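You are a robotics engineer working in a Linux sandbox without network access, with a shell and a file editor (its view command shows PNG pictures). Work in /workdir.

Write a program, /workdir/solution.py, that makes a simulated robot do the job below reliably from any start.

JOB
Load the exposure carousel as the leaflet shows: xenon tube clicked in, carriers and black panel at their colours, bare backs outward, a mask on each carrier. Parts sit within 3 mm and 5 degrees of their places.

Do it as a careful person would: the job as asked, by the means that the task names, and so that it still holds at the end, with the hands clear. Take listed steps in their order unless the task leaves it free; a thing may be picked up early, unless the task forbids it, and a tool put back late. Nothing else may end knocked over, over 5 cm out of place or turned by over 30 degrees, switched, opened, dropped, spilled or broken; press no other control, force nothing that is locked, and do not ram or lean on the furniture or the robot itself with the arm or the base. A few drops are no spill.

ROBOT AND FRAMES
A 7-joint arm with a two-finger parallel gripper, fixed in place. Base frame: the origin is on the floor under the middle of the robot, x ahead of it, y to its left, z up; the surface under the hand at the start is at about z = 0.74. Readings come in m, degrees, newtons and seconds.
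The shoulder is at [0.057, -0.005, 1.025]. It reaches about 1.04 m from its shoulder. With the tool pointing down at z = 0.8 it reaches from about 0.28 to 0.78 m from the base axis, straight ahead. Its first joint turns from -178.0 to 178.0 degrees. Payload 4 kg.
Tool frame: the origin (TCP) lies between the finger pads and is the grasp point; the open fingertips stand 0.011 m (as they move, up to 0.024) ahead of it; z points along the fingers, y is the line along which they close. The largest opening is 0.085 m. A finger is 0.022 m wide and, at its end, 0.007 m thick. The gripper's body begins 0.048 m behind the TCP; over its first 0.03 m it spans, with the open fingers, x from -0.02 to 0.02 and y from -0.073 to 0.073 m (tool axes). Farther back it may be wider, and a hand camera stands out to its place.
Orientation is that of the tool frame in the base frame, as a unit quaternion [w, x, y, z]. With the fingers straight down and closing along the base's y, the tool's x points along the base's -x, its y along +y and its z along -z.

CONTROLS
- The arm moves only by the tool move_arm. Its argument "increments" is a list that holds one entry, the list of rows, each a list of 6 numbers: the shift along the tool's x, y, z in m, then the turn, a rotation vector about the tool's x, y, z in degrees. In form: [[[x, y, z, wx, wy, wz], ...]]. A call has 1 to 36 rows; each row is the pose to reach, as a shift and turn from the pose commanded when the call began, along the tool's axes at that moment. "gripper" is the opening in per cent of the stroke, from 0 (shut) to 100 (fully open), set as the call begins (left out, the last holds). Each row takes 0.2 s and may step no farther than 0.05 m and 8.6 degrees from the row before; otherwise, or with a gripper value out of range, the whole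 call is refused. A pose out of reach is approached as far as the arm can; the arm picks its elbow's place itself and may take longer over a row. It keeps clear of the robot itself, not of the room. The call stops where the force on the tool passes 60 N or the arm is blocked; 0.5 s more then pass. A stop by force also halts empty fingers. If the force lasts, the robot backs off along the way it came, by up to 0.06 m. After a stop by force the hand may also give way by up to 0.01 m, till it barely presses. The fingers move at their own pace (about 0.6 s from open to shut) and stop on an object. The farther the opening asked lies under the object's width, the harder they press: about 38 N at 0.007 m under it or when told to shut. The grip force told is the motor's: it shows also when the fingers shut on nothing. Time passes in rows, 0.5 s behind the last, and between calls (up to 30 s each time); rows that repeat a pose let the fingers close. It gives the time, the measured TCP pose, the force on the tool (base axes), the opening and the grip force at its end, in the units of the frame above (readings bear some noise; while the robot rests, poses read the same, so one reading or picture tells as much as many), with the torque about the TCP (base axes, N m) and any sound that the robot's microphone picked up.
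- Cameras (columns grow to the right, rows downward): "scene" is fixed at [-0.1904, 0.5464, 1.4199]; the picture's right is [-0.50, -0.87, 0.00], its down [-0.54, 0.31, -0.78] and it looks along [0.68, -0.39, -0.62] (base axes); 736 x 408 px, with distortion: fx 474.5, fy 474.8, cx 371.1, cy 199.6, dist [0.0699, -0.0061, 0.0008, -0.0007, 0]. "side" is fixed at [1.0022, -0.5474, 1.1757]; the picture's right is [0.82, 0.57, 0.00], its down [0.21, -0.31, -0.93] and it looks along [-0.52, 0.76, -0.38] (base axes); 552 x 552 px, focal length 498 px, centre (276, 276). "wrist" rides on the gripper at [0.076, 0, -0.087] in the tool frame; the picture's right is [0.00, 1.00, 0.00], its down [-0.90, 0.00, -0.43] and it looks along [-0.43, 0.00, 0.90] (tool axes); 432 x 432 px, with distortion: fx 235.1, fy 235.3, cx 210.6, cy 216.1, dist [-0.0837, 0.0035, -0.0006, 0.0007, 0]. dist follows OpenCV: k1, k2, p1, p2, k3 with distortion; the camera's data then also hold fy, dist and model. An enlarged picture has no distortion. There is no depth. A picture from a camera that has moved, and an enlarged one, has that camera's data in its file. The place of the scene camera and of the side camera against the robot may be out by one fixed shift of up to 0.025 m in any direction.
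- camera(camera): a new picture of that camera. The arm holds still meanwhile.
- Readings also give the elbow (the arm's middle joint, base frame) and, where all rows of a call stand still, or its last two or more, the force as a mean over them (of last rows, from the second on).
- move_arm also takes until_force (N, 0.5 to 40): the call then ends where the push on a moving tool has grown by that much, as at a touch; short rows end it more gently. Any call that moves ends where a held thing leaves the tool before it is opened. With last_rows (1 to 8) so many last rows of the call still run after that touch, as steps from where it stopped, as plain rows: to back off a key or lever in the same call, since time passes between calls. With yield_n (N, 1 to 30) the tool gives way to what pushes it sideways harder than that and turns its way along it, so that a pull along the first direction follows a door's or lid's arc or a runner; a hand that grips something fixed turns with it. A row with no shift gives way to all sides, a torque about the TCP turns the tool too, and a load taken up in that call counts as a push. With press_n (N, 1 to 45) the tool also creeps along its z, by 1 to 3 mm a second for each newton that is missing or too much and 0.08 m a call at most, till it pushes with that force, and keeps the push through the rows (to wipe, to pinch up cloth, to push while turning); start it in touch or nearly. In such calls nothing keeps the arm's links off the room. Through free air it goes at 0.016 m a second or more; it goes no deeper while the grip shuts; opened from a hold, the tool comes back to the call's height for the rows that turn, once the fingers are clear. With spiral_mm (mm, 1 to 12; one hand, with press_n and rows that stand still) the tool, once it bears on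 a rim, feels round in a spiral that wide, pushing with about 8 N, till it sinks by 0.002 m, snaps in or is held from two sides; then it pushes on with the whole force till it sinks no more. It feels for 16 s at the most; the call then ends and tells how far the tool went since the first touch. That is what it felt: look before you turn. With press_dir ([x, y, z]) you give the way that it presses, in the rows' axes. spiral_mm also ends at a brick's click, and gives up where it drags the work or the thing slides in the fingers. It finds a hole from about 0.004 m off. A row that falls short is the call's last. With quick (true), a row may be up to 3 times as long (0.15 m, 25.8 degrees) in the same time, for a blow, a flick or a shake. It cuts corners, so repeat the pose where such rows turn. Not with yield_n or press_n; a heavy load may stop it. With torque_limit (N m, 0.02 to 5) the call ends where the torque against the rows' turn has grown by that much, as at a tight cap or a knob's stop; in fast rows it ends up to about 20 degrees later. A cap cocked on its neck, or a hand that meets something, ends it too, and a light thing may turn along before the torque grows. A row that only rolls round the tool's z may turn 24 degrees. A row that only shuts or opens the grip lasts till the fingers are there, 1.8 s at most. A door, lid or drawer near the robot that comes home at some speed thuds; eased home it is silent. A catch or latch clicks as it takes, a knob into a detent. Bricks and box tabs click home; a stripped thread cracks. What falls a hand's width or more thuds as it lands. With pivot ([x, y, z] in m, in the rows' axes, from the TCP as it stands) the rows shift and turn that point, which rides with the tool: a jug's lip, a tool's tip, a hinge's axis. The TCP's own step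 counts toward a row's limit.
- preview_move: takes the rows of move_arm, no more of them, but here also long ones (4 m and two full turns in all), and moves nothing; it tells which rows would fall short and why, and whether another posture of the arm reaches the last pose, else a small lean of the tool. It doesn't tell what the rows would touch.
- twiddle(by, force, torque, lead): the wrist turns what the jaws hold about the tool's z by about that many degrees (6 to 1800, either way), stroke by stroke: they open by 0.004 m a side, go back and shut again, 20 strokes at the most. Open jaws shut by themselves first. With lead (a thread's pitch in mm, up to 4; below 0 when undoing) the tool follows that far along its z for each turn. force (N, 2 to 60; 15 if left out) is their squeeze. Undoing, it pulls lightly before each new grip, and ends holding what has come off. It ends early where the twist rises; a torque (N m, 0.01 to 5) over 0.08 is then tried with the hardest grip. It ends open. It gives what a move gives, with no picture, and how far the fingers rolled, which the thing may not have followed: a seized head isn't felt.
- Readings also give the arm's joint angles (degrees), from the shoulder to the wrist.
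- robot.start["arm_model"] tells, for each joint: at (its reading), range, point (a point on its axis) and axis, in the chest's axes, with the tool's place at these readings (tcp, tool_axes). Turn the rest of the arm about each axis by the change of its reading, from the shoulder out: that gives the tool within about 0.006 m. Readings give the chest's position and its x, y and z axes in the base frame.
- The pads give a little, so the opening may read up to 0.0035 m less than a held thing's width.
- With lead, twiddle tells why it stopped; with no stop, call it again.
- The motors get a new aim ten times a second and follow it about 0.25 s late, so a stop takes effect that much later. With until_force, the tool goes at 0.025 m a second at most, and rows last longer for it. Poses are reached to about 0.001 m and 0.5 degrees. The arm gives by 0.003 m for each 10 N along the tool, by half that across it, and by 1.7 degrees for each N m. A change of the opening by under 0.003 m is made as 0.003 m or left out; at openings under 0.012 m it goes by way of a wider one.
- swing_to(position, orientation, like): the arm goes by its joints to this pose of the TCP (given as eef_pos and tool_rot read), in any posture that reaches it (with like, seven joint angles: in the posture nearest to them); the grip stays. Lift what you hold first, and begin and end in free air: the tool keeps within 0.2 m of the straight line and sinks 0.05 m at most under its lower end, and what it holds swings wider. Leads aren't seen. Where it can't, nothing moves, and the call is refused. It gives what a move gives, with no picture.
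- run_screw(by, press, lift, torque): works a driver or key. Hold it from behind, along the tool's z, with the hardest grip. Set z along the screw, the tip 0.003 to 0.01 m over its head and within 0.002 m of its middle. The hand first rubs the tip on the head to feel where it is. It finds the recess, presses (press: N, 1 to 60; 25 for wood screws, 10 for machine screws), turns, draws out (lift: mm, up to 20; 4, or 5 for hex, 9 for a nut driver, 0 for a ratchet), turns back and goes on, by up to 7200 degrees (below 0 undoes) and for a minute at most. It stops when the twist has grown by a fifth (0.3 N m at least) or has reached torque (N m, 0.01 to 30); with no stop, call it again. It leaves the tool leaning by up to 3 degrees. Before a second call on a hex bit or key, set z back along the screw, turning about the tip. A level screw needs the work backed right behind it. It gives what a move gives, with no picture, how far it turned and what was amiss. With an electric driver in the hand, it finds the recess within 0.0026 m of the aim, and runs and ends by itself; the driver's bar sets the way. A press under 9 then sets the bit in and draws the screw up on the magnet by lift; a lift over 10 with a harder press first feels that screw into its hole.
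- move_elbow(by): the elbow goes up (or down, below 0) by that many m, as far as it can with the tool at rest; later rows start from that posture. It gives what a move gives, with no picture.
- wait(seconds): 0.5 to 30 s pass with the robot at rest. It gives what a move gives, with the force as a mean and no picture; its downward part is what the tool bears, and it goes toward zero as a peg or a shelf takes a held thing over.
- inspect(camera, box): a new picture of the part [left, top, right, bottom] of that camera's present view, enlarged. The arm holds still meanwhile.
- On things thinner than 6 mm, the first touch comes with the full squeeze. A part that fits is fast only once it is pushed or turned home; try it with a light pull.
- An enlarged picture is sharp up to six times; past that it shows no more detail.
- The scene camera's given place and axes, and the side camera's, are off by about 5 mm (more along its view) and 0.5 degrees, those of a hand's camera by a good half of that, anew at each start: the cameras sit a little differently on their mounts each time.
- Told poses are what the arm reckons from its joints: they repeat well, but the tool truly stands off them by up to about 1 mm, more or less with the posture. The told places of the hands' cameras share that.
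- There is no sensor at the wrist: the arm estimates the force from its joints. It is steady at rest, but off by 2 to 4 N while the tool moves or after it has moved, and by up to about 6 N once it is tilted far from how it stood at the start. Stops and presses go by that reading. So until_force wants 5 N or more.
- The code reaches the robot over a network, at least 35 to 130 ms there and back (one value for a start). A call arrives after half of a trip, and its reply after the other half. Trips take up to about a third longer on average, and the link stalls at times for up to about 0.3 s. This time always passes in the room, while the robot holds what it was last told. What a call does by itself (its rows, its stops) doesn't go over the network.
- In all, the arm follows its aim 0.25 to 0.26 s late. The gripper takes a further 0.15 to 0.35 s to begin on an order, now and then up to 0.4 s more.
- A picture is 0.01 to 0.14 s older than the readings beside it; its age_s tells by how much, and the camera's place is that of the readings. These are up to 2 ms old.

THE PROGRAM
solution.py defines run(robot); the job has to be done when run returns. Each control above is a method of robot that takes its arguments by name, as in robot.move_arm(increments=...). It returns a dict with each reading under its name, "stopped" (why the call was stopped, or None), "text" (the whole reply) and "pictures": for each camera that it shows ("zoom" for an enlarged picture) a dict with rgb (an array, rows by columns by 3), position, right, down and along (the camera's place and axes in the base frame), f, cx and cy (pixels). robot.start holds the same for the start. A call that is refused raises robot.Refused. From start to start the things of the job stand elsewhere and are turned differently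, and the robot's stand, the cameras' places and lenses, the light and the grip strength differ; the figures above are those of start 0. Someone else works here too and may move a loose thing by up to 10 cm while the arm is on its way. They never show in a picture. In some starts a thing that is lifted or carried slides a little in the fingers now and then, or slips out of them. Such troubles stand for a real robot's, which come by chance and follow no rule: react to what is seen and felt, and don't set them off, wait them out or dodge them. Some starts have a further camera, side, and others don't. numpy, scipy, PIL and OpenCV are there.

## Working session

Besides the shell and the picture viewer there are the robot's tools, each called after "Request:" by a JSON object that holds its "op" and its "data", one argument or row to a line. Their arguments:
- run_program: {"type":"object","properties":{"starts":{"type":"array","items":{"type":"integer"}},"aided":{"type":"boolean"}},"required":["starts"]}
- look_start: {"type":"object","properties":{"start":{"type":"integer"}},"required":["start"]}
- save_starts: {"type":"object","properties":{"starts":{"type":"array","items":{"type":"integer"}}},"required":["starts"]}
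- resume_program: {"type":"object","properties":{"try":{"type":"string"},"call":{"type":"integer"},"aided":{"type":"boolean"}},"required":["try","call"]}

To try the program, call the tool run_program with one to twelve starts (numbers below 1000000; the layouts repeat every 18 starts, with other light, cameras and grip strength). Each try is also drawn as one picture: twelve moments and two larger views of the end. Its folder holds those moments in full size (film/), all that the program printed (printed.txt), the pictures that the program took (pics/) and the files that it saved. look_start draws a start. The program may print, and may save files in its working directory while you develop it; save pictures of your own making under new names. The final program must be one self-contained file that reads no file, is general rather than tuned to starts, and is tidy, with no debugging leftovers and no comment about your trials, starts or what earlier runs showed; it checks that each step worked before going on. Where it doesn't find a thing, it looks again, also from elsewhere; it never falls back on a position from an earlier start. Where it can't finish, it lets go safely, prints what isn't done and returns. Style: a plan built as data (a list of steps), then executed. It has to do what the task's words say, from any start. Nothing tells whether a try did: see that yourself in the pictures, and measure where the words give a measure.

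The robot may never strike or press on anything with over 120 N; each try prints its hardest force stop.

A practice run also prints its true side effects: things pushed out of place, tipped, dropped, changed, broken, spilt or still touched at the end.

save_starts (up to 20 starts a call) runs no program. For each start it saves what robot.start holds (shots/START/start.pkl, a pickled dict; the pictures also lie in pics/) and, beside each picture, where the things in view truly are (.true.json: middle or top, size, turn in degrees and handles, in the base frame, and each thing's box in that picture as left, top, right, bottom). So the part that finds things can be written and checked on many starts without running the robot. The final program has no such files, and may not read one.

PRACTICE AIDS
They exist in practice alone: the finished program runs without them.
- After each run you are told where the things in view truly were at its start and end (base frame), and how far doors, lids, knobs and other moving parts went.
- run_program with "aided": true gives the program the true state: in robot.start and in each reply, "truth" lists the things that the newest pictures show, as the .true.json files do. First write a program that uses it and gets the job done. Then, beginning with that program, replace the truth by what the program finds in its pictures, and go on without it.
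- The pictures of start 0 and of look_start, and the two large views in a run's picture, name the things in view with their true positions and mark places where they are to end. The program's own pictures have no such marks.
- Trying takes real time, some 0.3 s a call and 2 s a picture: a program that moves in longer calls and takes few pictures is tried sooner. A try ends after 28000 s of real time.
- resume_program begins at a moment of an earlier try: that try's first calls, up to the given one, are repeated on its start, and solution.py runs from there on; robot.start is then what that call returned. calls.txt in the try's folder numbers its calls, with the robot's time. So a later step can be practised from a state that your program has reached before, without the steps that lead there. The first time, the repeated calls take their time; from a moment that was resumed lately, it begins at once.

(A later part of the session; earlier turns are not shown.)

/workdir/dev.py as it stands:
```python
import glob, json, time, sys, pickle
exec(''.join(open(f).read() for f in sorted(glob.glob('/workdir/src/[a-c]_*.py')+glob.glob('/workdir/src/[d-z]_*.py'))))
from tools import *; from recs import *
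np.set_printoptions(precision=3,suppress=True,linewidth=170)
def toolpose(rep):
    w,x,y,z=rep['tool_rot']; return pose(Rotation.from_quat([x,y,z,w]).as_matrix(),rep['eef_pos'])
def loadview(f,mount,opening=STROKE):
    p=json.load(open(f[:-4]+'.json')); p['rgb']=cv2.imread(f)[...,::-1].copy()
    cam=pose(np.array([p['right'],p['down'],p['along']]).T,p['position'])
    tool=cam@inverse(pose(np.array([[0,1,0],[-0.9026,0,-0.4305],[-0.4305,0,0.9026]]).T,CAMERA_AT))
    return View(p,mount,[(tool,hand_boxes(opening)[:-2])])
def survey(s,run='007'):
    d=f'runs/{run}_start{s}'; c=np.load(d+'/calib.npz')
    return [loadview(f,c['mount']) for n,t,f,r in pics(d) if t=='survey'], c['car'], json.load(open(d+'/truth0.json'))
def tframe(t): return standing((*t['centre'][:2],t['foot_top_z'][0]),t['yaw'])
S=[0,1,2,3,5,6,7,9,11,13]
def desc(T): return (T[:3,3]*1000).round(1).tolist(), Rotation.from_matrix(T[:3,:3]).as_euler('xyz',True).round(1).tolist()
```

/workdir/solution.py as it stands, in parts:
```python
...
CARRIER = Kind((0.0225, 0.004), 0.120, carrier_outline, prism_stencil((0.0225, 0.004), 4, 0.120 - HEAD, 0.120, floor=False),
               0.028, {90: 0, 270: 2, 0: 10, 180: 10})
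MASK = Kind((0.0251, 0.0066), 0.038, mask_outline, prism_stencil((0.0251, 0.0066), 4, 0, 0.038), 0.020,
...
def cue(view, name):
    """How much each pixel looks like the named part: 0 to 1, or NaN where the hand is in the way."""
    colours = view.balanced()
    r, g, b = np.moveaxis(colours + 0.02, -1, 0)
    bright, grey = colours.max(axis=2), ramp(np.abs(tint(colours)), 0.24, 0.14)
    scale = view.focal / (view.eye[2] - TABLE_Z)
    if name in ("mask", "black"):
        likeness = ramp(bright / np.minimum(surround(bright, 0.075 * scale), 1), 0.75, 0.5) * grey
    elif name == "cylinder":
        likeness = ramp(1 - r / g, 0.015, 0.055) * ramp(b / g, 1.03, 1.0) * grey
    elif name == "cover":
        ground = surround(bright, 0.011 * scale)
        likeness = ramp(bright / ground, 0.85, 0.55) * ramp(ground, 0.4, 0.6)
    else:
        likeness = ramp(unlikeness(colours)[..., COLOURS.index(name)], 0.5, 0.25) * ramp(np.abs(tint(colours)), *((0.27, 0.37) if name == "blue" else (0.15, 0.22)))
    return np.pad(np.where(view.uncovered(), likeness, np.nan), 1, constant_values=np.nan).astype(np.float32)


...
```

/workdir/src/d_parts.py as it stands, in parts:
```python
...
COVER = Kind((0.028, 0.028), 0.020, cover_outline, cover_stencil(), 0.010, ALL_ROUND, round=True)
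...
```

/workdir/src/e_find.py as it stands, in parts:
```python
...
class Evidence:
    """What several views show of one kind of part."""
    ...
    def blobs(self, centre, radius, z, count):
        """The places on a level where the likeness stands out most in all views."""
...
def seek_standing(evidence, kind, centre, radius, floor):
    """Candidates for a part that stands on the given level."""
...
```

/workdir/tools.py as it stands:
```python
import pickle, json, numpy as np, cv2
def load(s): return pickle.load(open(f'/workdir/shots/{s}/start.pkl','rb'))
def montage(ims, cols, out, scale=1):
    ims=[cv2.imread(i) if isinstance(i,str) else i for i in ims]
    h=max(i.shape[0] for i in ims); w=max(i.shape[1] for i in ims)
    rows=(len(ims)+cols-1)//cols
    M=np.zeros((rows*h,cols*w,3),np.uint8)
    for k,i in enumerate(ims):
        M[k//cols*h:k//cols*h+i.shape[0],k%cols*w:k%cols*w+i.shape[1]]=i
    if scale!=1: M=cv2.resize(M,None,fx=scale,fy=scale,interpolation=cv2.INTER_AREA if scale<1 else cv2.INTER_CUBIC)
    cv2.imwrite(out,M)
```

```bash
    mouth: float = 0.0          # how far above it the part enters a guide
    guide: tuple = None         # outline and pose of what to aim by
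    final: bool = False


@dataclass(eq=False)
class Grip:
    part: Part
    flip: np.ndarray            # the end of the part that counts as its top
    hold: np.ndarray            # the tool's pose in the frame of the part
    side: float
    opening: float
    cost: float

    @property
    def width(self):
        return self.part.kind.width(self.side)


@dataclass(eq=False)
class Move:
    grip: Grip
    place: Place
    release: float              # how far above its place the part is let go
    cost: float


RELEASE_GAP = 0.007


def crowding(gap):
    """The cost of a small gap between the hand and other things."""
    return np.inf if gap < -0.003 else max(0.0, 0.006 - gap) * 1000 + 40 * (gap < 0.0008)


def slant(tool):
    return angle_between(tool[:3, 2], -UP)


def pocket_outline(eye):
    return np.vstack([rectangle(SLOT_HALF[0] - inset, SLOT_HALF[1] - inset, SLOT_TOP, 12, 5) for inset in (0, 0.0025)])


def socket_outline(eye):
    return np.vstack([circle(radius, SOCKET_TOP, 30) for radius in (0.010, SOCKET_RADIUS)])


class Bench:
    """The carousel, the rack and the parts, and the moves that the arm can make among them."""

    def __init__(self, arm):
        self.arm = arm
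        self.parts = [Part(name) for name in ("tube", *COLOURS, "cylinder", "cover", *["mask"] * len(HUES))]
        self.carousel = self.rack = None
        self.labels = []
        self.sure_ground = []

    def loose(self, name=None):
        return [part for part in self.parts if not part.placed and name in (None, part.name)]

    def slot(self, colour):
        return self.carousel @ slot_frame(self.labels.index(colour))

    def pockets(self):
        return [self.rack @ shift(*place) for place in RACK_PLACES]

    def on_fixture(self, point, margin=0.0):
        """Whether a point lies over the carousel or the rack."""
        return (length((point - self.carousel[:3, 3])[:2]) < PLATE_RADIUS + margin
                or (np.abs(carry(inverse(self.rack), point)[:2]) < np.array(RACK_HALF) + margin).all())

    def obstacles(self, but=None):
        disc = lattice(PLATE_RADIUS, PLATE_RADIUS, 0.007)
        holder, socket = box_shell(*SLOT_HALF, SLOT_TOP), round_shell(SOCKET_RADIUS, SOCKET_TOP)
        points = [carry(self.carousel, disc[np.linalg.norm(disc, axis=1) < PLATE_RADIUS]),
                  carry(self.carousel, round_shell(PLATE_RADIUS, 0)), carry(self.rack, lattice(*RACK_HALF, 0.007)),
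                  carry(self.carousel, socket), carry(self.rack @ shift(*RACK_TUBE), socket)]
        points += [carry(frame, holder) for frame in [*map(self.slot, COLOURS), *self.pockets()]]
        return np.vstack(points + [part.shell() for part in self.parts if part is not but and part.frame is not None])

    def seats(self, step):
        kind = KINDS[step.part]
        base = self.slot(step.slot) if step.slot else self.carousel
        guide = (carousel_outline, self.carousel)
        if kind is MASK:
            guide = (carrier_outline, next(part.frame for part in self.parts if part.name == step.slot))
        yaws = range(0, 360, 15) if kind.round else (0, 180) if kind is MASK else (0,)
        return [Place(base @ standing((0, 0, step.seat), yaw), 0, step.mouth - step.seat, guide, True) for yaw in yaws]

    def free_spots(self, part):
        """A few roomy spots on the bench, among places where things are known to have stood."""
        ground = cv2.convexHull(np.array(self.sure_ground, np.float32)[:, :2] * 1000)
        spots = lattice(0.45, 0.45, 0.02) + [*self.carousel[:2, 3], TABLE_Z]
        spots = spots[[cv2.pointPolygonTest(ground, tuple(spot[:2] * 1000), True) > 0 for spot in spots]]
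        things = on_plane(self.obstacles(part)[::3])
        room = np.array([np.abs(things - spot).min() for spot in on_plane(spots)])
        merit = np.minimum(room, 0.1) - 0.2 * np.abs(np.abs(on_plane(spots - self.arm.shoulder)) - 0.56)
        return [frame[:3, 3] for _, frame in distinct([shift(*spot) for spot in spots], merit, (0, 0, 0), 0.08)[:3]]

    def stands(self, part):
        """Places where a part can wait upright for a better grip."""
        if part.kind is TUBE:
            socket = self.rack @ shift(*RACK_TUBE)
            return [Place(socket @ turn("z", yaw), 25, SOCKET_TOP, (socket_outline, socket)) for yaw in range(0, 360, 15)]
        if part.kind is CARRIER:
            frames = [(pocket @ turn("z", yaw), SLOT_TOP, (pocket_outline, pocket)) for pocket in self.pockets() for yaw in (0, 180)]
        else:
            frames = [(standing(spot, yaw), 0.0, None) for spot in self.free_spots(part) for yaw in range(0, 360, 30)]
        return [Place(frame, 25, mouth, guide) for frame, mouth, guide in frames if self.has_room(part, frame, 0.004 if guide else 0.02)]

    def beds(self, part):
        """Places where a fallen part can be laid so that a slanted hand can stand it up."""
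        kind, places = part.kind, []
        for spot, yaw, face in product(self.free_spots(part), range(0, 360, 30), (1, -1)):
            frame = standing(spot + kind.half[1] * UP, yaw) @ turn("x", 90 * face) @ shift(z=-kind.height / 2)
            strain = self.arm.strain(frame @ grip_frame(kind, 90 * face, -45))
            if np.isfinite(strain) and self.has_room(part, frame, 0.015):
                places.append(Place(frame, 55 + strain))
        return places

    def has_room(self, part, frame, margin):
        things = self.obstacles(part)
        local = carry(inverse(frame), things[things[:, 2] > carry(frame, part.kind.shell)[:, 2].min() + SLOT_TOP + 0.002]
                      if self.on_fixture(frame[:3, 3]) else things)
        return not ((local > part.kind.box[0, 0] - margin) & (local < part.kind.box[0, 1] + margin)).all(axis=1).any()

    def grips(self, part):
        """The ways to take a part from where it is."""
        kind, things = part.kind, self.obstacles(part)
        things = things[np.abs(on_plane(things - part.middle())) < 0.3]
        for flip, side, tilt in product(kind.flips, kind.sides, np.arange(-120, 121, 7.5)):
            start = part.frame @ flip
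            tool, width = start @ grip_frame(kind, side, tilt), kind.width(side)
            if slant(tool) > 62:
                continue
            cost = kind.sides[side] + slant(tool) / 20 + abs(tilt) / 20 + self.arm.strain(tool)
            cost += self.arm.strain(shift(z=0.03) @ tool)
            if not np.isfinite(cost):
                continue
            bite = PAD * abs(tool[2, 2]) + 0.011 * abs(tool[2, 0])
            options = []
            for back, gap in product((0.0, bite - 0.005, bite - 0.0026), (0.016, RELEASE_GAP)):
                eased = shift(z=back) @ tool
                room = min(clearance(eased, width + gap, things), lowest(eased, width) - TABLE_Z)
                options.append((crowding(room) + 700 * back + (gap < 0.01), back, gap))
                if room > 0.006:
                    break
            extra, back, gap = min(options)
            if np.isfinite(extra):
                yield Grip(part, flip, inverse(start) @ shift(z=back) @ tool, side, width + gap, cost + extra)

    def best_move(self, grips, places, best=None):
        """The cheapest pair of a grip and a place, unless the given move is cheaper."""
        least = min((place.cost for place in places), default=np.inf)
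        things = {part: self.obstacles(part) for part in {grip.part for grip in grips}}
        for grip, place in product(sorted(grips, key=lambda grip: grip.cost), places):
            limit = best.cost if best else np.inf
            if grip.cost + least >= limit:
                break
            tool = place.frame @ grip.hold
            if slant(tool) > 62:
                continue
            cost = grip.cost + place.cost + slant(tool) / 20 + self.arm.strain(shift(z=place.mouth + 0.015) @ tool)
            slides = place.final and grip.part.kind is MASK
            for release in np.arange(0.024, 0.075, 0.006) if slides else (0.0,):
                if cost + 150 * release >= limit:
                    break
                last = shift(z=release) @ tool
                room = min(clearance(last, grip.width + RELEASE_GAP, things[grip.part]), lowest(last, grip.width) - TABLE_Z)
                total = cost + 150 * release + crowding(room)
                if total < limit:
                    best, limit = Move(grip, place, release, total), total
        return best

    def next_move(self, step):
        """Straight to the seat if that goes well, else by way of a stand, or of a bed for a fallen part."""
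        parts = [part for part in self.loose(step.part) if part.frame is not None]
        grips = {part: list(self.grips(part)) for part in parts}
        move = self.best_move(sum(grips.values(), []), self.seats(step))
        for places, price in ((self.stands, 25), (self.beds, 55)):
            for part in parts:
                if not move or move.cost > price:
                    move = self.best_move(grips[part], places(part), move)
        if not move:
            raise Trouble("no grip gets at it")
        return move

E
cat > src/g_job.py <<'E'

# ---------------------------------------------------------------- the hand camera

class Camera:
    """Takes enlarged pictures of chosen points."""

    def __init__(self, robot, arm):
        self.robot, self.arm = robot, arm
        self.lens = robot.start["pictures"]["wrist"]
        self.size = self.lens["rgb"].shape[0]
        self.mount = np.eye(4)

    def pixels(self, tool, points):
        """Where points show in the whole picture, and how far off they are."""
        local = (carry(inverse(tool), points) - CAMERA_AT) @ CAMERA_AXES.T
        flat = np.clip(local[:, :2] / np.maximum(local[:, 2:], 1e-3), -1.3, 1.3)
        bent = flat * (1 + self.lens["dist"][0] * np.sum(flat ** 2, axis=1, keepdims=True))
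        return bent * self.lens["f"] + [self.lens["cx"], self.lens["cy"]], local[:, 2]

    def zoom(self, box):
        picture = self.robot.inspect(camera="wrist", box=[int(edge) for edge in box])["pictures"]["zoom"]
        return View(picture, self.mount, [(self.arm.tool, hand_boxes(self.arm.opening)[:-2])])

    def look(self, points, margin):
        pixels, depths = self.pixels(self.arm.tool, points)
        half = np.ptp(pixels, axis=0).max() / 2 + margin / max(depths.min(), 0.05) * self.lens["f"]
        half = np.clip(half, self.size / 12, self.size / 2)
        middle = np.clip((pixels.min(axis=0) + pixels.max(axis=0)) / 2, half, self.size - half)
        return self.zoom(np.r_[middle - half, middle + half])

    def pose_at(self, eye, yaw, tilt):
        """The tool's pose that brings the camera to eye, or as near to it as the arm safely can."""
        turned = pointing_down(yaw, tilt)
        return self.arm.raised(shift(*eye - turned[:3, :3] @ CAMERA_AT) @ turned, TRAVEL_Z)

    def look_from(self, eye, points, margin):
        """Bring the camera to eye, turned in the handiest way that shows the points, and look."""
        def cost(tool):
            pixels = self.pixels(tool, points)[0] / self.size
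            blind = np.mean(((pixels < 0.04) | (pixels > (0.96, 0.62))).any(axis=1))
            return (20 * blind + 60 * length(carry(tool, CAMERA_AT) - eye) + min(self.arm.strain(tool), 50)
                    + angle_between(tool[:3, 0], self.arm.tool[:3, 0]) / 90 + slant(tool) / 30)

        self.arm.travel(min((self.pose_at(eye, yaw, tilt) for yaw in range(0, 360, 20) for tilt in (0, 12, 24)), key=cost))
        return self.look(points, margin)

    def overlook(self, azimuth, radius, height=0.5):
        """A wide picture from high above, that far out from the shoulder."""
        eye = [*(self.arm.shoulder + radius * heading(azimuth))[:2], TABLE_Z + height]
        self.arm.travel(self.pose_at(eye, azimuth, 25), TABLE_Z + 0.3)
        return self.zoom(np.array([0.17, 0.0, 0.83, 0.66]) * self.size)


# ---------------------------------------------------------------- the job

CALIBRATION = [  # the camera's yaw, height, setback and sidestep, and the tool's tilt
    (-120, 0.27, 0.02, 0.0, 0), (-120, 0.38, 0.10, 0.05, 0), (-40, 0.27, -0.03, 0.0, 25), (-40, 0.26, 0.09, -0.04, 0),
    (40, 0.38, 0.03, 0.0, 10), (40, 0.26, 0.08, 0.04, 0), (120, 0.27, 0.02, 0.0, 0), (120, 0.30, 0.10, -0.05, 0)]
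SURVEYS = [  # azimuth from the carousel and distance from the shoulder
    [(42, 0.38), (30, 0.50), (18, 0.36), (5, 0.50), (-8, 0.36), (-20, 0.52), (-31, 0.36), (-43, 0.48)],
    [(-55, 0.40), (-36, 0.56), (-20, 0.30), (-10, 0.58), (8, 0.30), (22, 0.58), (34, 0.30), (52, 0.48)]]
NUDGES = [[(0, 0)], [(0, 0), (0, 1.2), (0, -1.2)], [(1.5, 0), (-1.5, 0), (0, 2.2), (0, -2.2), (2.8, 0), (-2.8, 0)]]
TRIES = 8


class Job:
    def __init__(self, robot):
        self.robot, self.arm = robot, Arm(robot)
        self.camera, self.bench = Camera(robot, self.arm), Bench(self.arm)
        self.held = None        # the pose of the held part in the tool's frame
        self.dismissed = []     # names and places of things that a close look did not bear out

    # -------- getting to know the bench

    def find_carousel(self):
        scene = self.robot.start["pictures"]["scene"]
        aim = scene["position"] + scene["along"] * (TABLE_Z - scene["position"][2]) / scene["along"][2]
        for offset, radius in product((0, -22, 22, -44, 44, -66, 66), (0.42, 0.55)):
            view = self.camera.overlook(bearing(aim - self.arm.shoulder) + offset, radius)
            carousel = spot_carousel([view], TABLE_Z + PLATE)
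            if carousel is not None and self.measure_carousel(carousel):
                return
        raise Trouble("the carousel is not in sight")

    def measure_carousel(self, carousel):
        """Look at it from all round; that also shows how the camera sits on the hand."""
        centre, views = carousel[:3, 3], []
        for yaw, height, setback, sidestep, tilt in CALIBRATION:
            yaw += bearing(centre - self.arm.shoulder)
            eye = centre + height * UP + setback * heading(yaw) + sidestep * heading(yaw + 90)
            self.arm.travel(self.camera.pose_at(eye, yaw, tilt))
            self.robot.wait(seconds=0.5)
            views.append(self.camera.look(carry(carousel, round_shell(PLATE_RADIUS, 0)), 0.01))
        carousel, mount, agreed = calibrate(views, carousel)
        labels, mismatch = name_colours([colour_at(views, carry(carousel, label_points(i))) for i in range(7)])
        if agreed < 0.7 or mismatch > 0.6:
            return False
        self.bench.carousel, self.bench.labels, self.camera.mount = carousel, labels, mount
        return True

    def find_rack(self, views):
        """Find the rack by its coloured carriers; the black panel and the tube have the other places."""
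        bench, level = self.bench, TABLE_Z + PLATE
        found = {name: seek_standing(Evidence(views, name), CARRIER, bench.carousel[:3, 3], 0.6, level)[:1] for name in HUES}
        found = {name: best[0][1] for name, best in found.items() if best and best[0][0] > 0.5}
        bench.rack = fit_rack(list(found.values()))
        if bench.rack is None:
            return False
        pockets = bench.pockets()
        for name, frame in found.items():
            gaps = [length(pocket[:3, 3] - frame[:3, 3]) for pocket in pockets]
            if min(gaps) < 0.015:
                bench.loose(name)[0].frame = pockets.pop(int(np.argmin(gaps)))
        black = Evidence(views, "black").match(CARRIER.stencil, np.array(pockets))
        bench.loose("black")[0].frame = pockets[black.argmax()]
        bench.loose("tube")[0].frame = bench.rack @ shift(*RACK_TUBE)
        bench.sure_ground += [*carry(bench.rack, lattice(*RACK_HALF, 1)), bench.carousel[:3, 3]]
        return True

    def take_stock(self, names, near=None):
        """Look the bench over until the loose parts of those names are found; near is where one got lost."""
        bench, views = self.bench, []
        azimuth = bearing(bench.carousel[:3, 3] - self.arm.shoulder)
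        for survey in SURVEYS:
            views += [self.camera.overlook(azimuth + offset, radius) for offset, radius in survey]
            if bench.rack is None and not self.find_rack(views):
                continue
            for name in dict.fromkeys(part.name for part in bench.loose()):
                self.locate(name, views)
            if all(part.frame is not None for part in bench.loose() if part.name in names):
                return
        if bench.rack is None:
            raise Trouble("the rack is not in sight")

    def locate(self, name, views):
        """Bring the poses of the loose parts of one name up to date."""
        bench, kind = self.bench, KINDS[name]
        if kind in (TUBE, CARRIER):
            return
        evidence = Evidence(views, name)
        for part in bench.loose(name):
            if part.frame is not None:
                frames, scores = climb(lambda f: evidence.match(kind.stencil, f), part.frame[None].copy(), kind.pivot, SLIDE / 2)
                part.frame = frames[0] if scores[0] > 0.4 else None
        if all(part.frame is not None for part in bench.loose(name)):
            return
        for score, frame in seek_standing(evidence, kind, bench.carousel[:3, 3], 0.55, TABLE_Z):
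            missing = [part for part in bench.loose(name) if part.frame is None]
            middle = carry(frame, (0, 0, kind.height / 2))
            taken = [part.middle() for part in bench.parts if part.frame is not None]
            taken += [place for other, place in self.dismissed if other == name]
            if (missing and score > (0.35 if kind is CYLINDER else 0.5) and not bench.on_fixture(middle, 0.005)
                    and all(length(middle - place) > 0.025 for place in taken)):
                missing[0].frame = frame
                bench.sure_ground.append(middle)

    # -------- taking a part

    def examine(self, grip):
        """Measure the part from close by, with the hand already turned for the grip."""
        arm, part, kind = self.arm, grip.part, grip.part.kind
        search = ways(0.009, 0.009, yaw=23 if kind is COVER else 0 if kind.round else 10)
        views, support = [], 0.0
        for over in (True, False):
            tool, shell = part.frame @ grip.hold, part.shell()
            tool = shift(z=shell[:, 2].max() + 0.018 - lowest(tool, grip.width)) @ tool
            if over:
                tool = shift(*0.7 * (part.middle() - carry(tool, CAMERA_AT))[:2]) @ tool
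            arm.travel(arm.raised(tool, TRAVEL_Z if over else 0))
            views.append(self.camera.look(shell[shell[:, 2] > shell[:, 2].max() - 0.04], 0.015 if over else 0.008))
            frame, support = fit_edges(views, kind.outline, part.frame, search, ways(z=0.0005))
            if support > 0.3:
                part.frame = frame
        if support <= 0.3:
            self.dismissed.append((part.name, part.middle()))
            part.frame = None
            raise Trouble("it is not where it was seen")

    def pick(self, grip):
        arm, part = self.arm, grip.part
        tool = part.frame @ grip.hold
        above = shift(z=part.shell()[:, 2].max() + 0.004 - lowest(tool, grip.width)) @ tool
        arm.open(grip.opening)
        arm.line(above)
        arm.settle(above)
        if not arm.line(tool, 0.005, until_force=8) and arm.tool[2, 3] > tool[2, 3] + 0.003:
            raise Trouble("something is in the way of the fingers")
        arm.settle(tool)
        if not arm.close_on(grip.width):
            arm.open(grip.opening)
            raise Trouble("the fingers did not close on it")
        self.held, arm.sounds = inverse(grip.hold), ""

    # -------- setting it down

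    def bring(self, part, tool):
        """Carry the held part over everything else to a pose of the tool."""
        reach = np.linalg.norm(carry(self.held, part.kind.shell), axis=1).max()
        self.arm.travel(self.arm.raised(tool, 0), CARRY_Z + reach)

    def take_aim(self, move):
        """Measure how the part sits in the fingers and where its guide is. Returns the pose to go for."""
        arm, place, part, kind = self.arm, move.place, move.grip.part, move.grip.part.kind
        shell = carry(arm.tool @ self.held, kind.shell)
        mouth = carry(shift(z=place.mouth) @ place.frame, kind.shell[kind.shell[:, 2] < 0.001])
        views = [self.camera.look(shell, 0.008),
                 self.camera.look(np.vstack([shell[shell[:, 2] < shell[:, 2].min() + 0.005], mouth]), 0.012)]
        side, gripped = turn("z", move.grip.side), kind.height - kind.depth + PAD
        frame, support = fit_edges(views, lambda eye: carry_edges(inverse(side), kind.outline(carry(side, eye))),
                                   arm.tool @ self.held @ side, ways(x=0.006, z=0.009, pitch=4, about=gripped),
                                   ways(y=0.001, roll=0.5, yaw=1, about=gripped))
        if support > 0.35:
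            self.held = inverse(arm.tool) @ frame @ inverse(side)
        if place.guide is None:
            return place.frame
        outline, base = place.guide
        views[1].blockers.append((arm.tool @ self.held, kind.box))
        seen, support = fit_edges(views[1:], outline, base, ways(0.003, 0.003, yaw=2 * (kind is MASK)))
        return seen @ inverse(base) @ place.frame if support > 0.35 else place.frame

    def lower(self, goal, height, step, force=7):
        """Lower the held part to that height over goal, or until it touches. Returns the height it got to."""
        arm = self.arm
        arm.line(shift(z=height + goal[2, 3] - (arm.aim @ self.held)[2, 3]) @ arm.aim, step, until_force=force)
        return (arm.tool @ self.held)[2, 3] - goal[2, 3]

    def enter(self, goal, mouth):
        """Try to get the part's foot into its guide."""
        arm = self.arm
        entry = shift(z=mouth + 0.003) @ goal @ inverse(self.held)
        arm.line(shift(z=0.005) @ entry)
        arm.line(entry)
        arm.settle(entry, self.held[:3, 3])
        if self.lower(goal, mouth - 0.007, 0.0015) < mouth - 0.0035:
            return True
        arm.line(shift(z=0.008) @ arm.aim)
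        return False

    def put(self, move):
        """Carry the held part to its place, set it in and let go."""
        arm, place, part = self.arm, move.place, move.grip.part
        watch = shift(z=place.mouth + 0.025) @ place.frame @ inverse(self.held)
        if part.kind is MASK and place.final:
            watch = shift(*-0.05 * heading(bearing(watch[:3, 0]))) @ watch
        self.bring(part, watch)
        for nudges in NUDGES:
            goal = self.take_aim(move)
            if not place.guide:
                arm.line(shift(z=0.01) @ goal @ inverse(self.held))
                break
            if any(self.enter(goal @ shift(x / 1000, y / 1000), place.mouth) for x, y in nudges):
                break
            arm.line(arm.raised(watch, 0))
        else:
            raise Trouble("it does not go into its guide")
        depth = move.release - (0.0 if move.release else 0.003)
        if all(self.lower(goal, depth, 0.003, force) > move.release + 0.004 for force in (7, 14)):
            raise Trouble("it sticks on the way down")
        if part.kind is TUBE and place.final:
            self.click_in(goal)
        arm.open(move.grip.width + RELEASE_GAP)
        part.frame, self.held = goal, None
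        arm.rise(TRAVEL_Z)

    def click_in(self, goal):
        """Push the tube home: first by the grip, then with shut fingers on its cap."""
        arm = self.arm

        def clicked():
            return "snap" in arm.sounds or "click" in arm.sounds

        for force in (14, 22):
            if not clicked():
                self.lower(goal, -0.012, 0.001, force)
        if clicked():
            return
        cap = goal[:3, 3] + TUBE.height * UP
        press = shift(*cap + (fingertip(0) + 0.005) * UP) @ pointing_down(bearing(arm.tool[:3, 0]))
        arm.open(2 * TUBE.half[0] + RELEASE_GAP)
        arm.rise(press[2, 3] + 0.01)
        arm.line(press)
        arm.open(0)
        arm.settle(press)
        arm.line(shift(z=-0.025) @ arm.aim, 0.001, until_force=32)
        for force in (38, 45):
            if not clicked():
                arm.run_rows([arm.aim] * 6, press_n=force)
        arm.rise(press[2, 3] + 0.01)
        if not clicked():
            raise Trouble("the tube did not click")

    def sits_right(self, part):
        """Look, from a second side if need be, whether the part is at its seat."""
        kind, seat = part.kind, part.frame
        outward = bearing(seat[:3, 3] - self.bench.carousel[:3, 3]) if not kind.round else bearing(self.arm.tool[:3, 0])
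        for sidestep in (0, 50):
            eye = seat[:3, 3] + 0.07 * heading(outward + sidestep)
            view = self.camera.look_from([*eye[:2], TABLE_Z + 0.28], part.shell(), 0.008)
            frame, support = fit_edges([view], kind.outline, seat, ways(0.003, 0.003, yaw=23 * (kind is COVER)), ways(z=0.0005))
            if support > 0.3 and length(frame[:3, 3] - seat[:3, 3]) < 0.003:
                return True
        return False

    # -------- the steps

    def put_back(self, part):
        """Lower a part that is still held to where it came from, and let go."""
        arm = self.arm
        try:
            if arm.holding:
                self.bring(part, shift(z=0.03) @ part.frame @ inverse(self.held))
                self.lower(part.frame, -0.003, 0.002)
        except Slipped:
            part.frame = None
        if arm.squeeze > 3:
            arm.open(arm.opening + RELEASE_GAP)
        self.held = None
        arm.rise(TRAVEL_Z)

    def perform(self, step):
        """Bring one part to its seat; after a mishap, look again and go on from what is there."""
        for _ in range(TRIES):
            if all(part.frame is None for part in self.bench.loose(step.part)):
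                self.take_stock([step.part])
            if all(part.frame is None for part in self.bench.loose(step.part)):
                raise Trouble(f"the {step.part} is not in sight")
            move = self.bench.next_move(step)
            part = move.grip.part
            part.frame = part.frame @ move.grip.flip
            try:
                self.arm.open(STROKE)
                self.examine(move.grip)
                self.pick(move.grip)
                self.put(move)
                if not move.place.final:
                    continue
                if self.sits_right(part):
                    part.placed = True
                    return
                part.frame = None
                raise Trouble("it is not at its seat")
            except Trouble as trouble:
                print(f"{step}: {trouble}; looking again")
                if isinstance(trouble, Slipped):
                    part.frame = None
                self.put_back(part)
                self.take_stock([step.part])
        raise Trouble("too many tries")


def make_plan(bench):
    """The leaflet's steps; of the carriers, those in front of the others go first."""
    def distance(colour):
        frame = bench.loose(colour)[0].frame
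        return np.inf if frame is None else length(frame[:2, 3] - bench.arm.shoulder[:2])

    return [Step("tube", mouth=SOCKET_TOP),
            Step("cylinder", mouth=RING_TOP),
            Step("cover", seat=CYLINDER.height - COVER.height / 2, mouth=CYLINDER.height),
            *[Step(colour, colour, mouth=SLOT_TOP) for colour in sorted(COLOURS, key=distance)],
            *[Step("mask", colour, seat=SLOT_TOP, mouth=CARRIER.height) for colour in HUES]]


def run(robot):
    job, plan = Job(robot), ["find the carousel and the parts, and load them"]
    try:
        job.find_carousel()
        job.take_stock(KINDS)
        plan = make_plan(job.bench)
        while plan:
            job.perform(plan[0])
            plan.pop(0)
        print("The carousel is loaded.")
    except (Trouble, robot.Refused) as trouble:
        print(f"Stopped: {trouble}. Not done: {'; '.join(map(str, plan))}.")
    job.arm.rise(TRAVEL_Z + 0.08)
E
cat > z_dev.py <<'E'


import json, time, functools, traceback
LOG=open('log.txt','w')
def desc(T): return None if T is None else ((T[:3,3]*1000).round(1).tolist(), Rotation.from_matrix(T[:3,:3]).as_euler('xyz',True).round(1).tolist())
def log(*a):
    print(*[np.round(x,4).tolist() if isinstance(x,np.ndarray) else (round(float(x),4) if isinstance(x,float) else x) for x in a],file=LOG,flush=True)
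TAG=[]; ST={}
class Rec:
    def __init__(s,r): s.r=r; s.start=r.start; s.Refused=r.Refused; s.n=0; s.truth=r.start.get('truth'); s.f=open('rec.jsonl','w'); json.dump(s.truth,open('truth0.json','w'))
    def __getattr__(s,name):
        def call(**kw):
            t=time.time(); s.n+=1
            rep=getattr(s.r,name)(**kw)
            if rep.get('truth'): s.truth=rep['truth']
            extra={k:v for k,v in rep.items() if k not in('text','truth','pictures','chest position','chest axes','elbow')}
            J=ST.get('job'); state=None
            if name=='inspect' and J: state=dict(tool=J.arm.tool,opening=J.arm.opening,held=J.held,mount=J.camera.mount,car=J.bench.carousel,rack=J.bench.rack,labels=J.bench.labels,parts=[(p.name,p.frame,p.placed) for p in J.bench.parts])
            s.f.write(json.dumps(dict(n=s.n,name=name,tag='/'.join(TAG),kw=kw if name!='move_arm' else None,rep=extra,state=state,truth=rep.get('truth') if name=='inspect' else None),default=lambda o:np.asarray(o).tolist())+'\n'); s.f.flush()
            if name!='inspect':
                odd={k:(v[:60] if isinstance(v,str) else v) for k,v in extra.items() if k not in('time','eef_pos','tool_rot','wrist_force','moment','grip_width','gripper_force','joint angles','mean force',"joints allow a turn about the tool's z of") and v is not None and not k.startswith('stopped in')}
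                log('    ',s.n,name[:5],len(kw.get('increments',[[]])[0]),{k:round(v,1) for k,v in kw.items() if k not in('increments','position','orientation','like')} or '',rep.get('time'),rep.get('eef_pos'),rep.get('wrist_force'),rep.get('grip_width'),rep.get('gripper_force'),[round(j) for j in rep.get('joint angles',[])],odd or '')
            return rep
        return call
def truth_of(part):
    T=ST['rec'].truth
    if not T or part.frame is None: return ''
    key={'mask':'cover mask','cover':'filter cover','cylinder':'filter cyl','tube':'xenon'}.get(part.name,part.name)
    T=[t for t in T if t['name'].startswith(key)]
    if not T: return 'unseen'
    t=min(T,key=lambda t:length(np.array(t['centre'])-part.middle()))
    return 'TRUE-EST %s yaw %s/%.1f tilt %s'%(((np.array(t['centre'])-part.middle())*1000).round(1).tolist(),t['yaw'],bearing(part.frame[:3,0]),t['tilt'])
def trace(cls,name,before=None,after=None):
    f=getattr(cls,name)
    @functools.wraps(f)
    def g(self,*a,**k):
        TAG.append(name if name!='perform' else str(a[0]).replace(' to the ','>').replace(' slot','')); t=time.process_time()
        try:
            if before: log(name,ST['rec'].n,*before(self,*a,**k))
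            r=f(self,*a,**k)
            if after: log(name,ST['rec'].n,'->',*after(self,r,*a,**k),'cpu %.1f'%(time.process_time()-t))
            return r
        except Trouble as e:
            if not getattr(e,'told',0): log('!!',ST['rec'].n,'/'.join(TAG),e); e.told=1
            raise
        finally: TAG.pop()
    setattr(cls,name,g)
trace(Job,'perform',before=lambda J,s:['=====',s])
trace(Job,'measure_carousel',after=lambda J,r,c:[r,desc(J.bench.carousel),desc(J.camera.mount)])
trace(Job,'take_stock',after=lambda J,r,*a,**k:[[(p.name,None) for p in J.bench.loose() if p.frame is None],[(p.name,desc(p.frame)) for p in J.bench.loose() if p.frame is not None and not p.upright()]])
trace(Bench,'next_move',after=lambda B,m,s:['cost %.1f+%.1f'%(m.grip.cost,m.cost-m.grip.cost),'side',m.grip.side,'slant %.0f/%.0f'%(slant(m.grip.part.frame@m.grip.flip@m.grip.hold),slant(m.place.frame@m.grip.hold)),'open',m.grip.opening,'rel',m.release,'final' if m.place.final else ('STAGE',desc(m.place.frame)),'from',desc(m.grip.part.frame)[0]])
trace(Job,'examine',after=lambda J,r,g:[truth_of(g.part)])
for n in ('pick','put','take_aim','put_back','click_in'): trace(Job,n)
trace(Job,'enter',after=lambda J,r,*a:[r])
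trace(Job,'lower',after=lambda J,r,*a:[r])
trace(Job,'sits_right',after=lambda J,r,p:[r,truth_of(p)])
_fit=fit_edges
def fit_edges(views,outline,frame,*a,**k):
    f,s=_fit(views,outline,frame,*a,**k); log('  fit',ST['rec'].n,TAG[-1],round(s,2),*desc(inverse(frame)@f)); return f,s
_init=Job.__init__
def _i(self,robot): _init(self,robot); ST['job']=self
Job.__init__=_i
_run=run
def run(robot):
    ST['rec']=Rec(robot)
    try: _run(ST['rec'])
    except Exception: log('CRASH',traceback.format_exc()); raise
E
cat > build.sh <<'E'
#!/bin/bash
cd /workdir; cat src/[a-g]_*.py > solution.py
[ "$1" = final ] || cat z_dev.py "$@" >> solution.py
cd /tmp && python3 -c "import sys; sys.path.insert(0,'/workdir'); import solution"
E
chmod +x build.sh; ./build.sh; cat > t10.py <<'E'
from dev import *
class R: pass
for s in S[:]:
    V,car,T=survey(s); r=R(); r.start=load(s); J=Job(r); B=J.bench; B.carousel=car
    B.labels=eval([l for l in open(f'runs/007_start{s}/log.txt') if l.startswith('[')][0].split(']')[0]+']')
    t=time.time(); ok=J.find_rack(V)
    for n in ('cylinder','cover','mask'): J.locate(n,V)
    print(s,ok,[p.name for p in B.parts if p.frame is None],round(time.time()-t,1),end=' '); t=time.time()
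    for st in make_plan(B):
      for k in range(3):
        try: m=B.next_move(st)
        except Trouble as e: print('FAIL',st,end=' '); break
        p=m.grip.part; print('%s:%.0f/%d/%.0f%s'%(st.part[:3],m.cost,m.grip.side,slant(p.frame@m.grip.flip@m.grip.hold),'' if m.place.final else '*')+('r%d'%(m.release*1000) if m.release else ''),end=' ')
        p.frame=m.place.frame; p.placed=m.place.final
        if p.placed: break
    print(round(time.time()-t,1))
E
python3 t10.py
```

```text
0 True [] 5.9 tub:0/120/0 cyl:3/240/23 cov:3/270/8 blu:4/90/0 yel:4/90/0 pur:6/90/0 red:8/90/0 bla:4/90/0 ora:6/90/0 gre:3/90/0 mas:5/180/0r36 mas:5/180/0r36 mas:5/0/0r36 mas:5/180/0r36 mas:5/180/0r36 mas:18/270/15r47 4.4
1 True [] 5.9 tub:0/120/0 cyl:0/240/0 cov:1/120/0 blu:4/90/0 yel:4/90/0 bla:1/90/0 red:9/90/0 pur:3/90/0 ora:6/90/0 gre:3/90/0 mas:5/180/0r36 mas:5/180/0r36 mas:5/0/0r36 mas:5/0/0r36 mas:6/0/0r36 mas:9/0/15r41 6.9
2 True [] 6.4 tub:0/90/0 cyl:0/90/0 cov:5/270/23 blu:4/90/0 yel:4/90/0 pur:6/90/0 bla:2/90/8 red:11/0/8 ora:9/90/8 gre:7/90/15 mas:6/0/0r36 mas:6/0/0r36 mas:6/180/0r36 mas:6/0/0r36 mas:6/0/0r36 mas:9/180/8r36 4.2
3 True [] 6.2 tub:0/120/0 cyl:2/270/8 cov:5/30/23 bla:5/90/0 yel:4/90/0 blu:0/90/0 gre:6/90/0 ora:6/90/0 red:8/90/0 pur:3/90/0 mas:5/0/0r36 mas:5/0/0r36 mas:5/180/0r36 mas:5/0/0r36 mas:5/0/0r36 mas:7/180/8r36 4.5
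5 True ['cover'] 6.0 tub:0/60/0 cyl:0/60/0 FAIL cover to the centre blu:4/90/0 yel:4/90/0 pur:6/90/0 bla:1/90/0 red:9/90/0 ora:6/90/0 gre:3/90/0 mas:4/0/0r24 mas:4/0/0r24 mas:4/180/0r24 mas:4/180/0r24 mas:4/0/0r24 mas:9/0/0r24 4.0
6 True [] 6.2 tub:0/120/0 cyl:0/150/0 cov:5/270/23 blu:5/90/8 yel:4/90/0 pur:6/90/0 bla:2/90/0 red:9/90/0 ora:6/90/0 gre:4/90/0 mas:6/0/0r36 mas:6/180/0r36 mas:6/180/0r36 mas:6/0/0r36 mas:12/180/23r41 mas:12/0/23r41 4.8
7 True [] 6.4 tub:0/90/0 cyl:0/270/0 cov:1/240/0 blu:4/90/0 yel:4/90/0 bla:0/90/0 pur:6/90/0 red:10/0/0 ora:6/90/0 gre:3/90/0 mas:5/0/0r36 mas:5/180/0r36 mas:5/0/0r36 mas:5/0/0r36 mas:5/0/0r36 mas:9/0/15r41 7.6
9 True ['cover'] 6.4 tub:0/120/0 cyl:0/120/0 FAIL cover to the centre blu:4/90/0 yel:4/90/0 pur:6/90/0 bla:2/90/0 red:11/90/0 ora:9/90/8 gre:6/90/15 mas:4/180/0r24 mas:4/180/0r24 mas:4/0/0r24 mas:4/0/0r24 mas:7/0/15r30 mas:7/0/15r30 5.0
11 True [] 6.6 tub:0/120/0 cyl:0/240/0 cov:2/330/8 blu:4/90/0 yel:4/90/0 pur:6/90/0 red:9/90/0 bla:4/90/15 ora:6/90/0 gre:3/90/0 mas:5/0/0r36 mas:5/180/0r36 mas:5/0/0r36 mas:5/0/0r36 mas:5/0/0r36 mas:5/0/0r36 6.4
13 True [] 6.3 tub:0/0/0 cyl:0/0/0 cov:1/150/0 blu:4/90/0 yel:4/90/0 bla:2/90/8 pur:9/90/15 red:13/90/15 ora:9/90/15 gre:8/90/23 mas:5/0/0r36 mas:5/180/0r36 mas:5/0/0r36 mas:5/0/0r36 mas:5/180/0r36 mas:8/0/0r36 4.6
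```

```bash
cd /workdir; sed -i 's/surround(bright, 0.011 \* scale)/surround(bright, 0.014 * scale)/' src/e_find.py; sed -i 's/{90: 0, 270: 2, 0: 10, 180: 10}/{90: 0, 270: 2, 0: 16, 180: 16}/' src/d_parts.py; cat > t11.py <<'E'
from dev import *
for s in S:
    V,car,T=survey(s); E=Evidence(V,'cover'); t=[t for t in T if 'filter cover' in t['name']][0]
    sp=E.blobs(car[:3,3],.55,.76,600); d=np.linalg.norm(sp[:,:2]-t['centre'][:2],axis=1)
    print(s,len(sp),d.argmin(),round(d.min()*1000),[round(c[0],2) for c in seek_standing(E,COVER,car[:3,3],.55,.74)[:2]])
E
python3 t11.py
```

```text
0 41 23 5 [np.float64(1.0), np.float64(0.36)]
1 42 32 3 [np.float64(0.37), np.float64(0.36)]
2 44 30 7 [np.float64(0.98), np.float64(0.34)]
3 38 26 8 [np.float64(0.8), np.float64(0.34)]
5 37 25 4 [np.float64(0.35), np.float64(0.33)]
6 47 41 6 [np.float64(0.81), np.float64(0.34)]
7 44 26 2 [np.float64(1.0), np.float64(0.32)]
9 41 37 11 [np.float64(0.33), np.float64(0.31)]
11 32 20 6 [np.float64(0.99), np.float64(0.31)]
13 42 33 9 [np.float64(0.85), np.float64(0.33)]
```

```bash
cd /workdir && ls -la && ls src && wc -l src/*.py && cat build.sh
```

```text
total 2156
drwxr-xr-x  8 agent agent    4096 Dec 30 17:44 .
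drwxr-xr-x 22 root  root     4096 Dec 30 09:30 ..
-rwxr-xr-x  1 agent agent     194 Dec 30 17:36 build.sh
-rw-r--r--  1 agent agent    1155 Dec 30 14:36 dev.py
-rw-r--r--  1 agent agent     272 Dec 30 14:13 he22.npy
-rw-r--r--  1 agent agent     272 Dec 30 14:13 he4.npy
-rw-r--r--  1 agent agent     272 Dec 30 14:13 he40.npy
-rw-r--r--  1 agent agent    3506 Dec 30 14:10 lib0.py
-rw-r--r--  1 agent agent       0 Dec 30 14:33 log.txt
-rw-r--r--  1 agent agent  936376 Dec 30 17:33 m1.png
-rw-r--r--  1 agent agent    1343 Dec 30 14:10 m1.py
-rw-r--r--  1 agent agent 1053786 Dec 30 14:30 m2.png
-rw-r--r--  1 agent agent    1829 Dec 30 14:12 m2.py
-rw-r--r--  1 agent agent    1427 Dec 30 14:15 m3.py
drwxr-xr-x  2 agent agent    4096 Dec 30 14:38 old
drwxr-xr-x  2 agent agent    4096 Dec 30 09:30 pics
-rw-r--r--  1 agent agent     313 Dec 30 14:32 recs.py
drwxr-xr-x 19 agent agent    4096 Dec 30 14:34 runs
drwxr-xr-x 20 agent agent    4096 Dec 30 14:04 shots
-rw-r--r--  1 agent agent   77610 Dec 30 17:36 solution.py
drwxr-xr-x  2 agent agent    4096 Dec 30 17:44 src
drwxr-xr-x  3 agent agent    4096 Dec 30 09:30 start0
-rw-r--r--  1 agent agent    1370 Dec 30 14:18 t1.py
-rw-r--r--  1 agent agent     904 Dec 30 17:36 t10.py
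-rw-r--r--  1 agent agent     338 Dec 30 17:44 t11.py
-rw-r--r--  1 agent agent    1084 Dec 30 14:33 t2.py
-rw-r--r--  1 agent agent     568 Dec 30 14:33 t3.py
-rw-r--r--  1 agent agent    1390 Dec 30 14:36 t4.py
-rw-r--r--  1 agent agent    1163 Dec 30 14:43 t5.py
-rw-r--r--  1 agent agent     907 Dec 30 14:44 t6.py
-rw-r--r--  1 agent agent     759 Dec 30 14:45 t7.py
-rw-r--r--  1 agent agent     475 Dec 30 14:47 t8.py
-rw-r--r--  1 agent agent    1485 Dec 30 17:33 t9.py
-rw-r--r--  1 agent agent     604 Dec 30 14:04 tools.py
-rw-r--r--  1 agent agent    2510 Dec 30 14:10 vis0.py
-rw-r--r--  1 agent agent    4680 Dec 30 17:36 z_dev.py
a_base.py
b_arm.py
c_eye.py
d_parts.py
e_find.py
f_bench.py
g_job.py
  223 src/a_base.py
  171 src/b_arm.py
  260 src/c_eye.py
  139 src/d_parts.py
  125 src/e_find.py
  207 src/f_bench.py
  376 src/g_job.py
 1501 total
#!/bin/bash
cd /workdir; cat src/[a-g]_*.py > solution.py
[ "$1" = final ] || cat z_dev.py "$@" >> solution.py
cd /tmp && python3 -c "import sys; sys.path.insert(0,'/workdir'); import solution"
```

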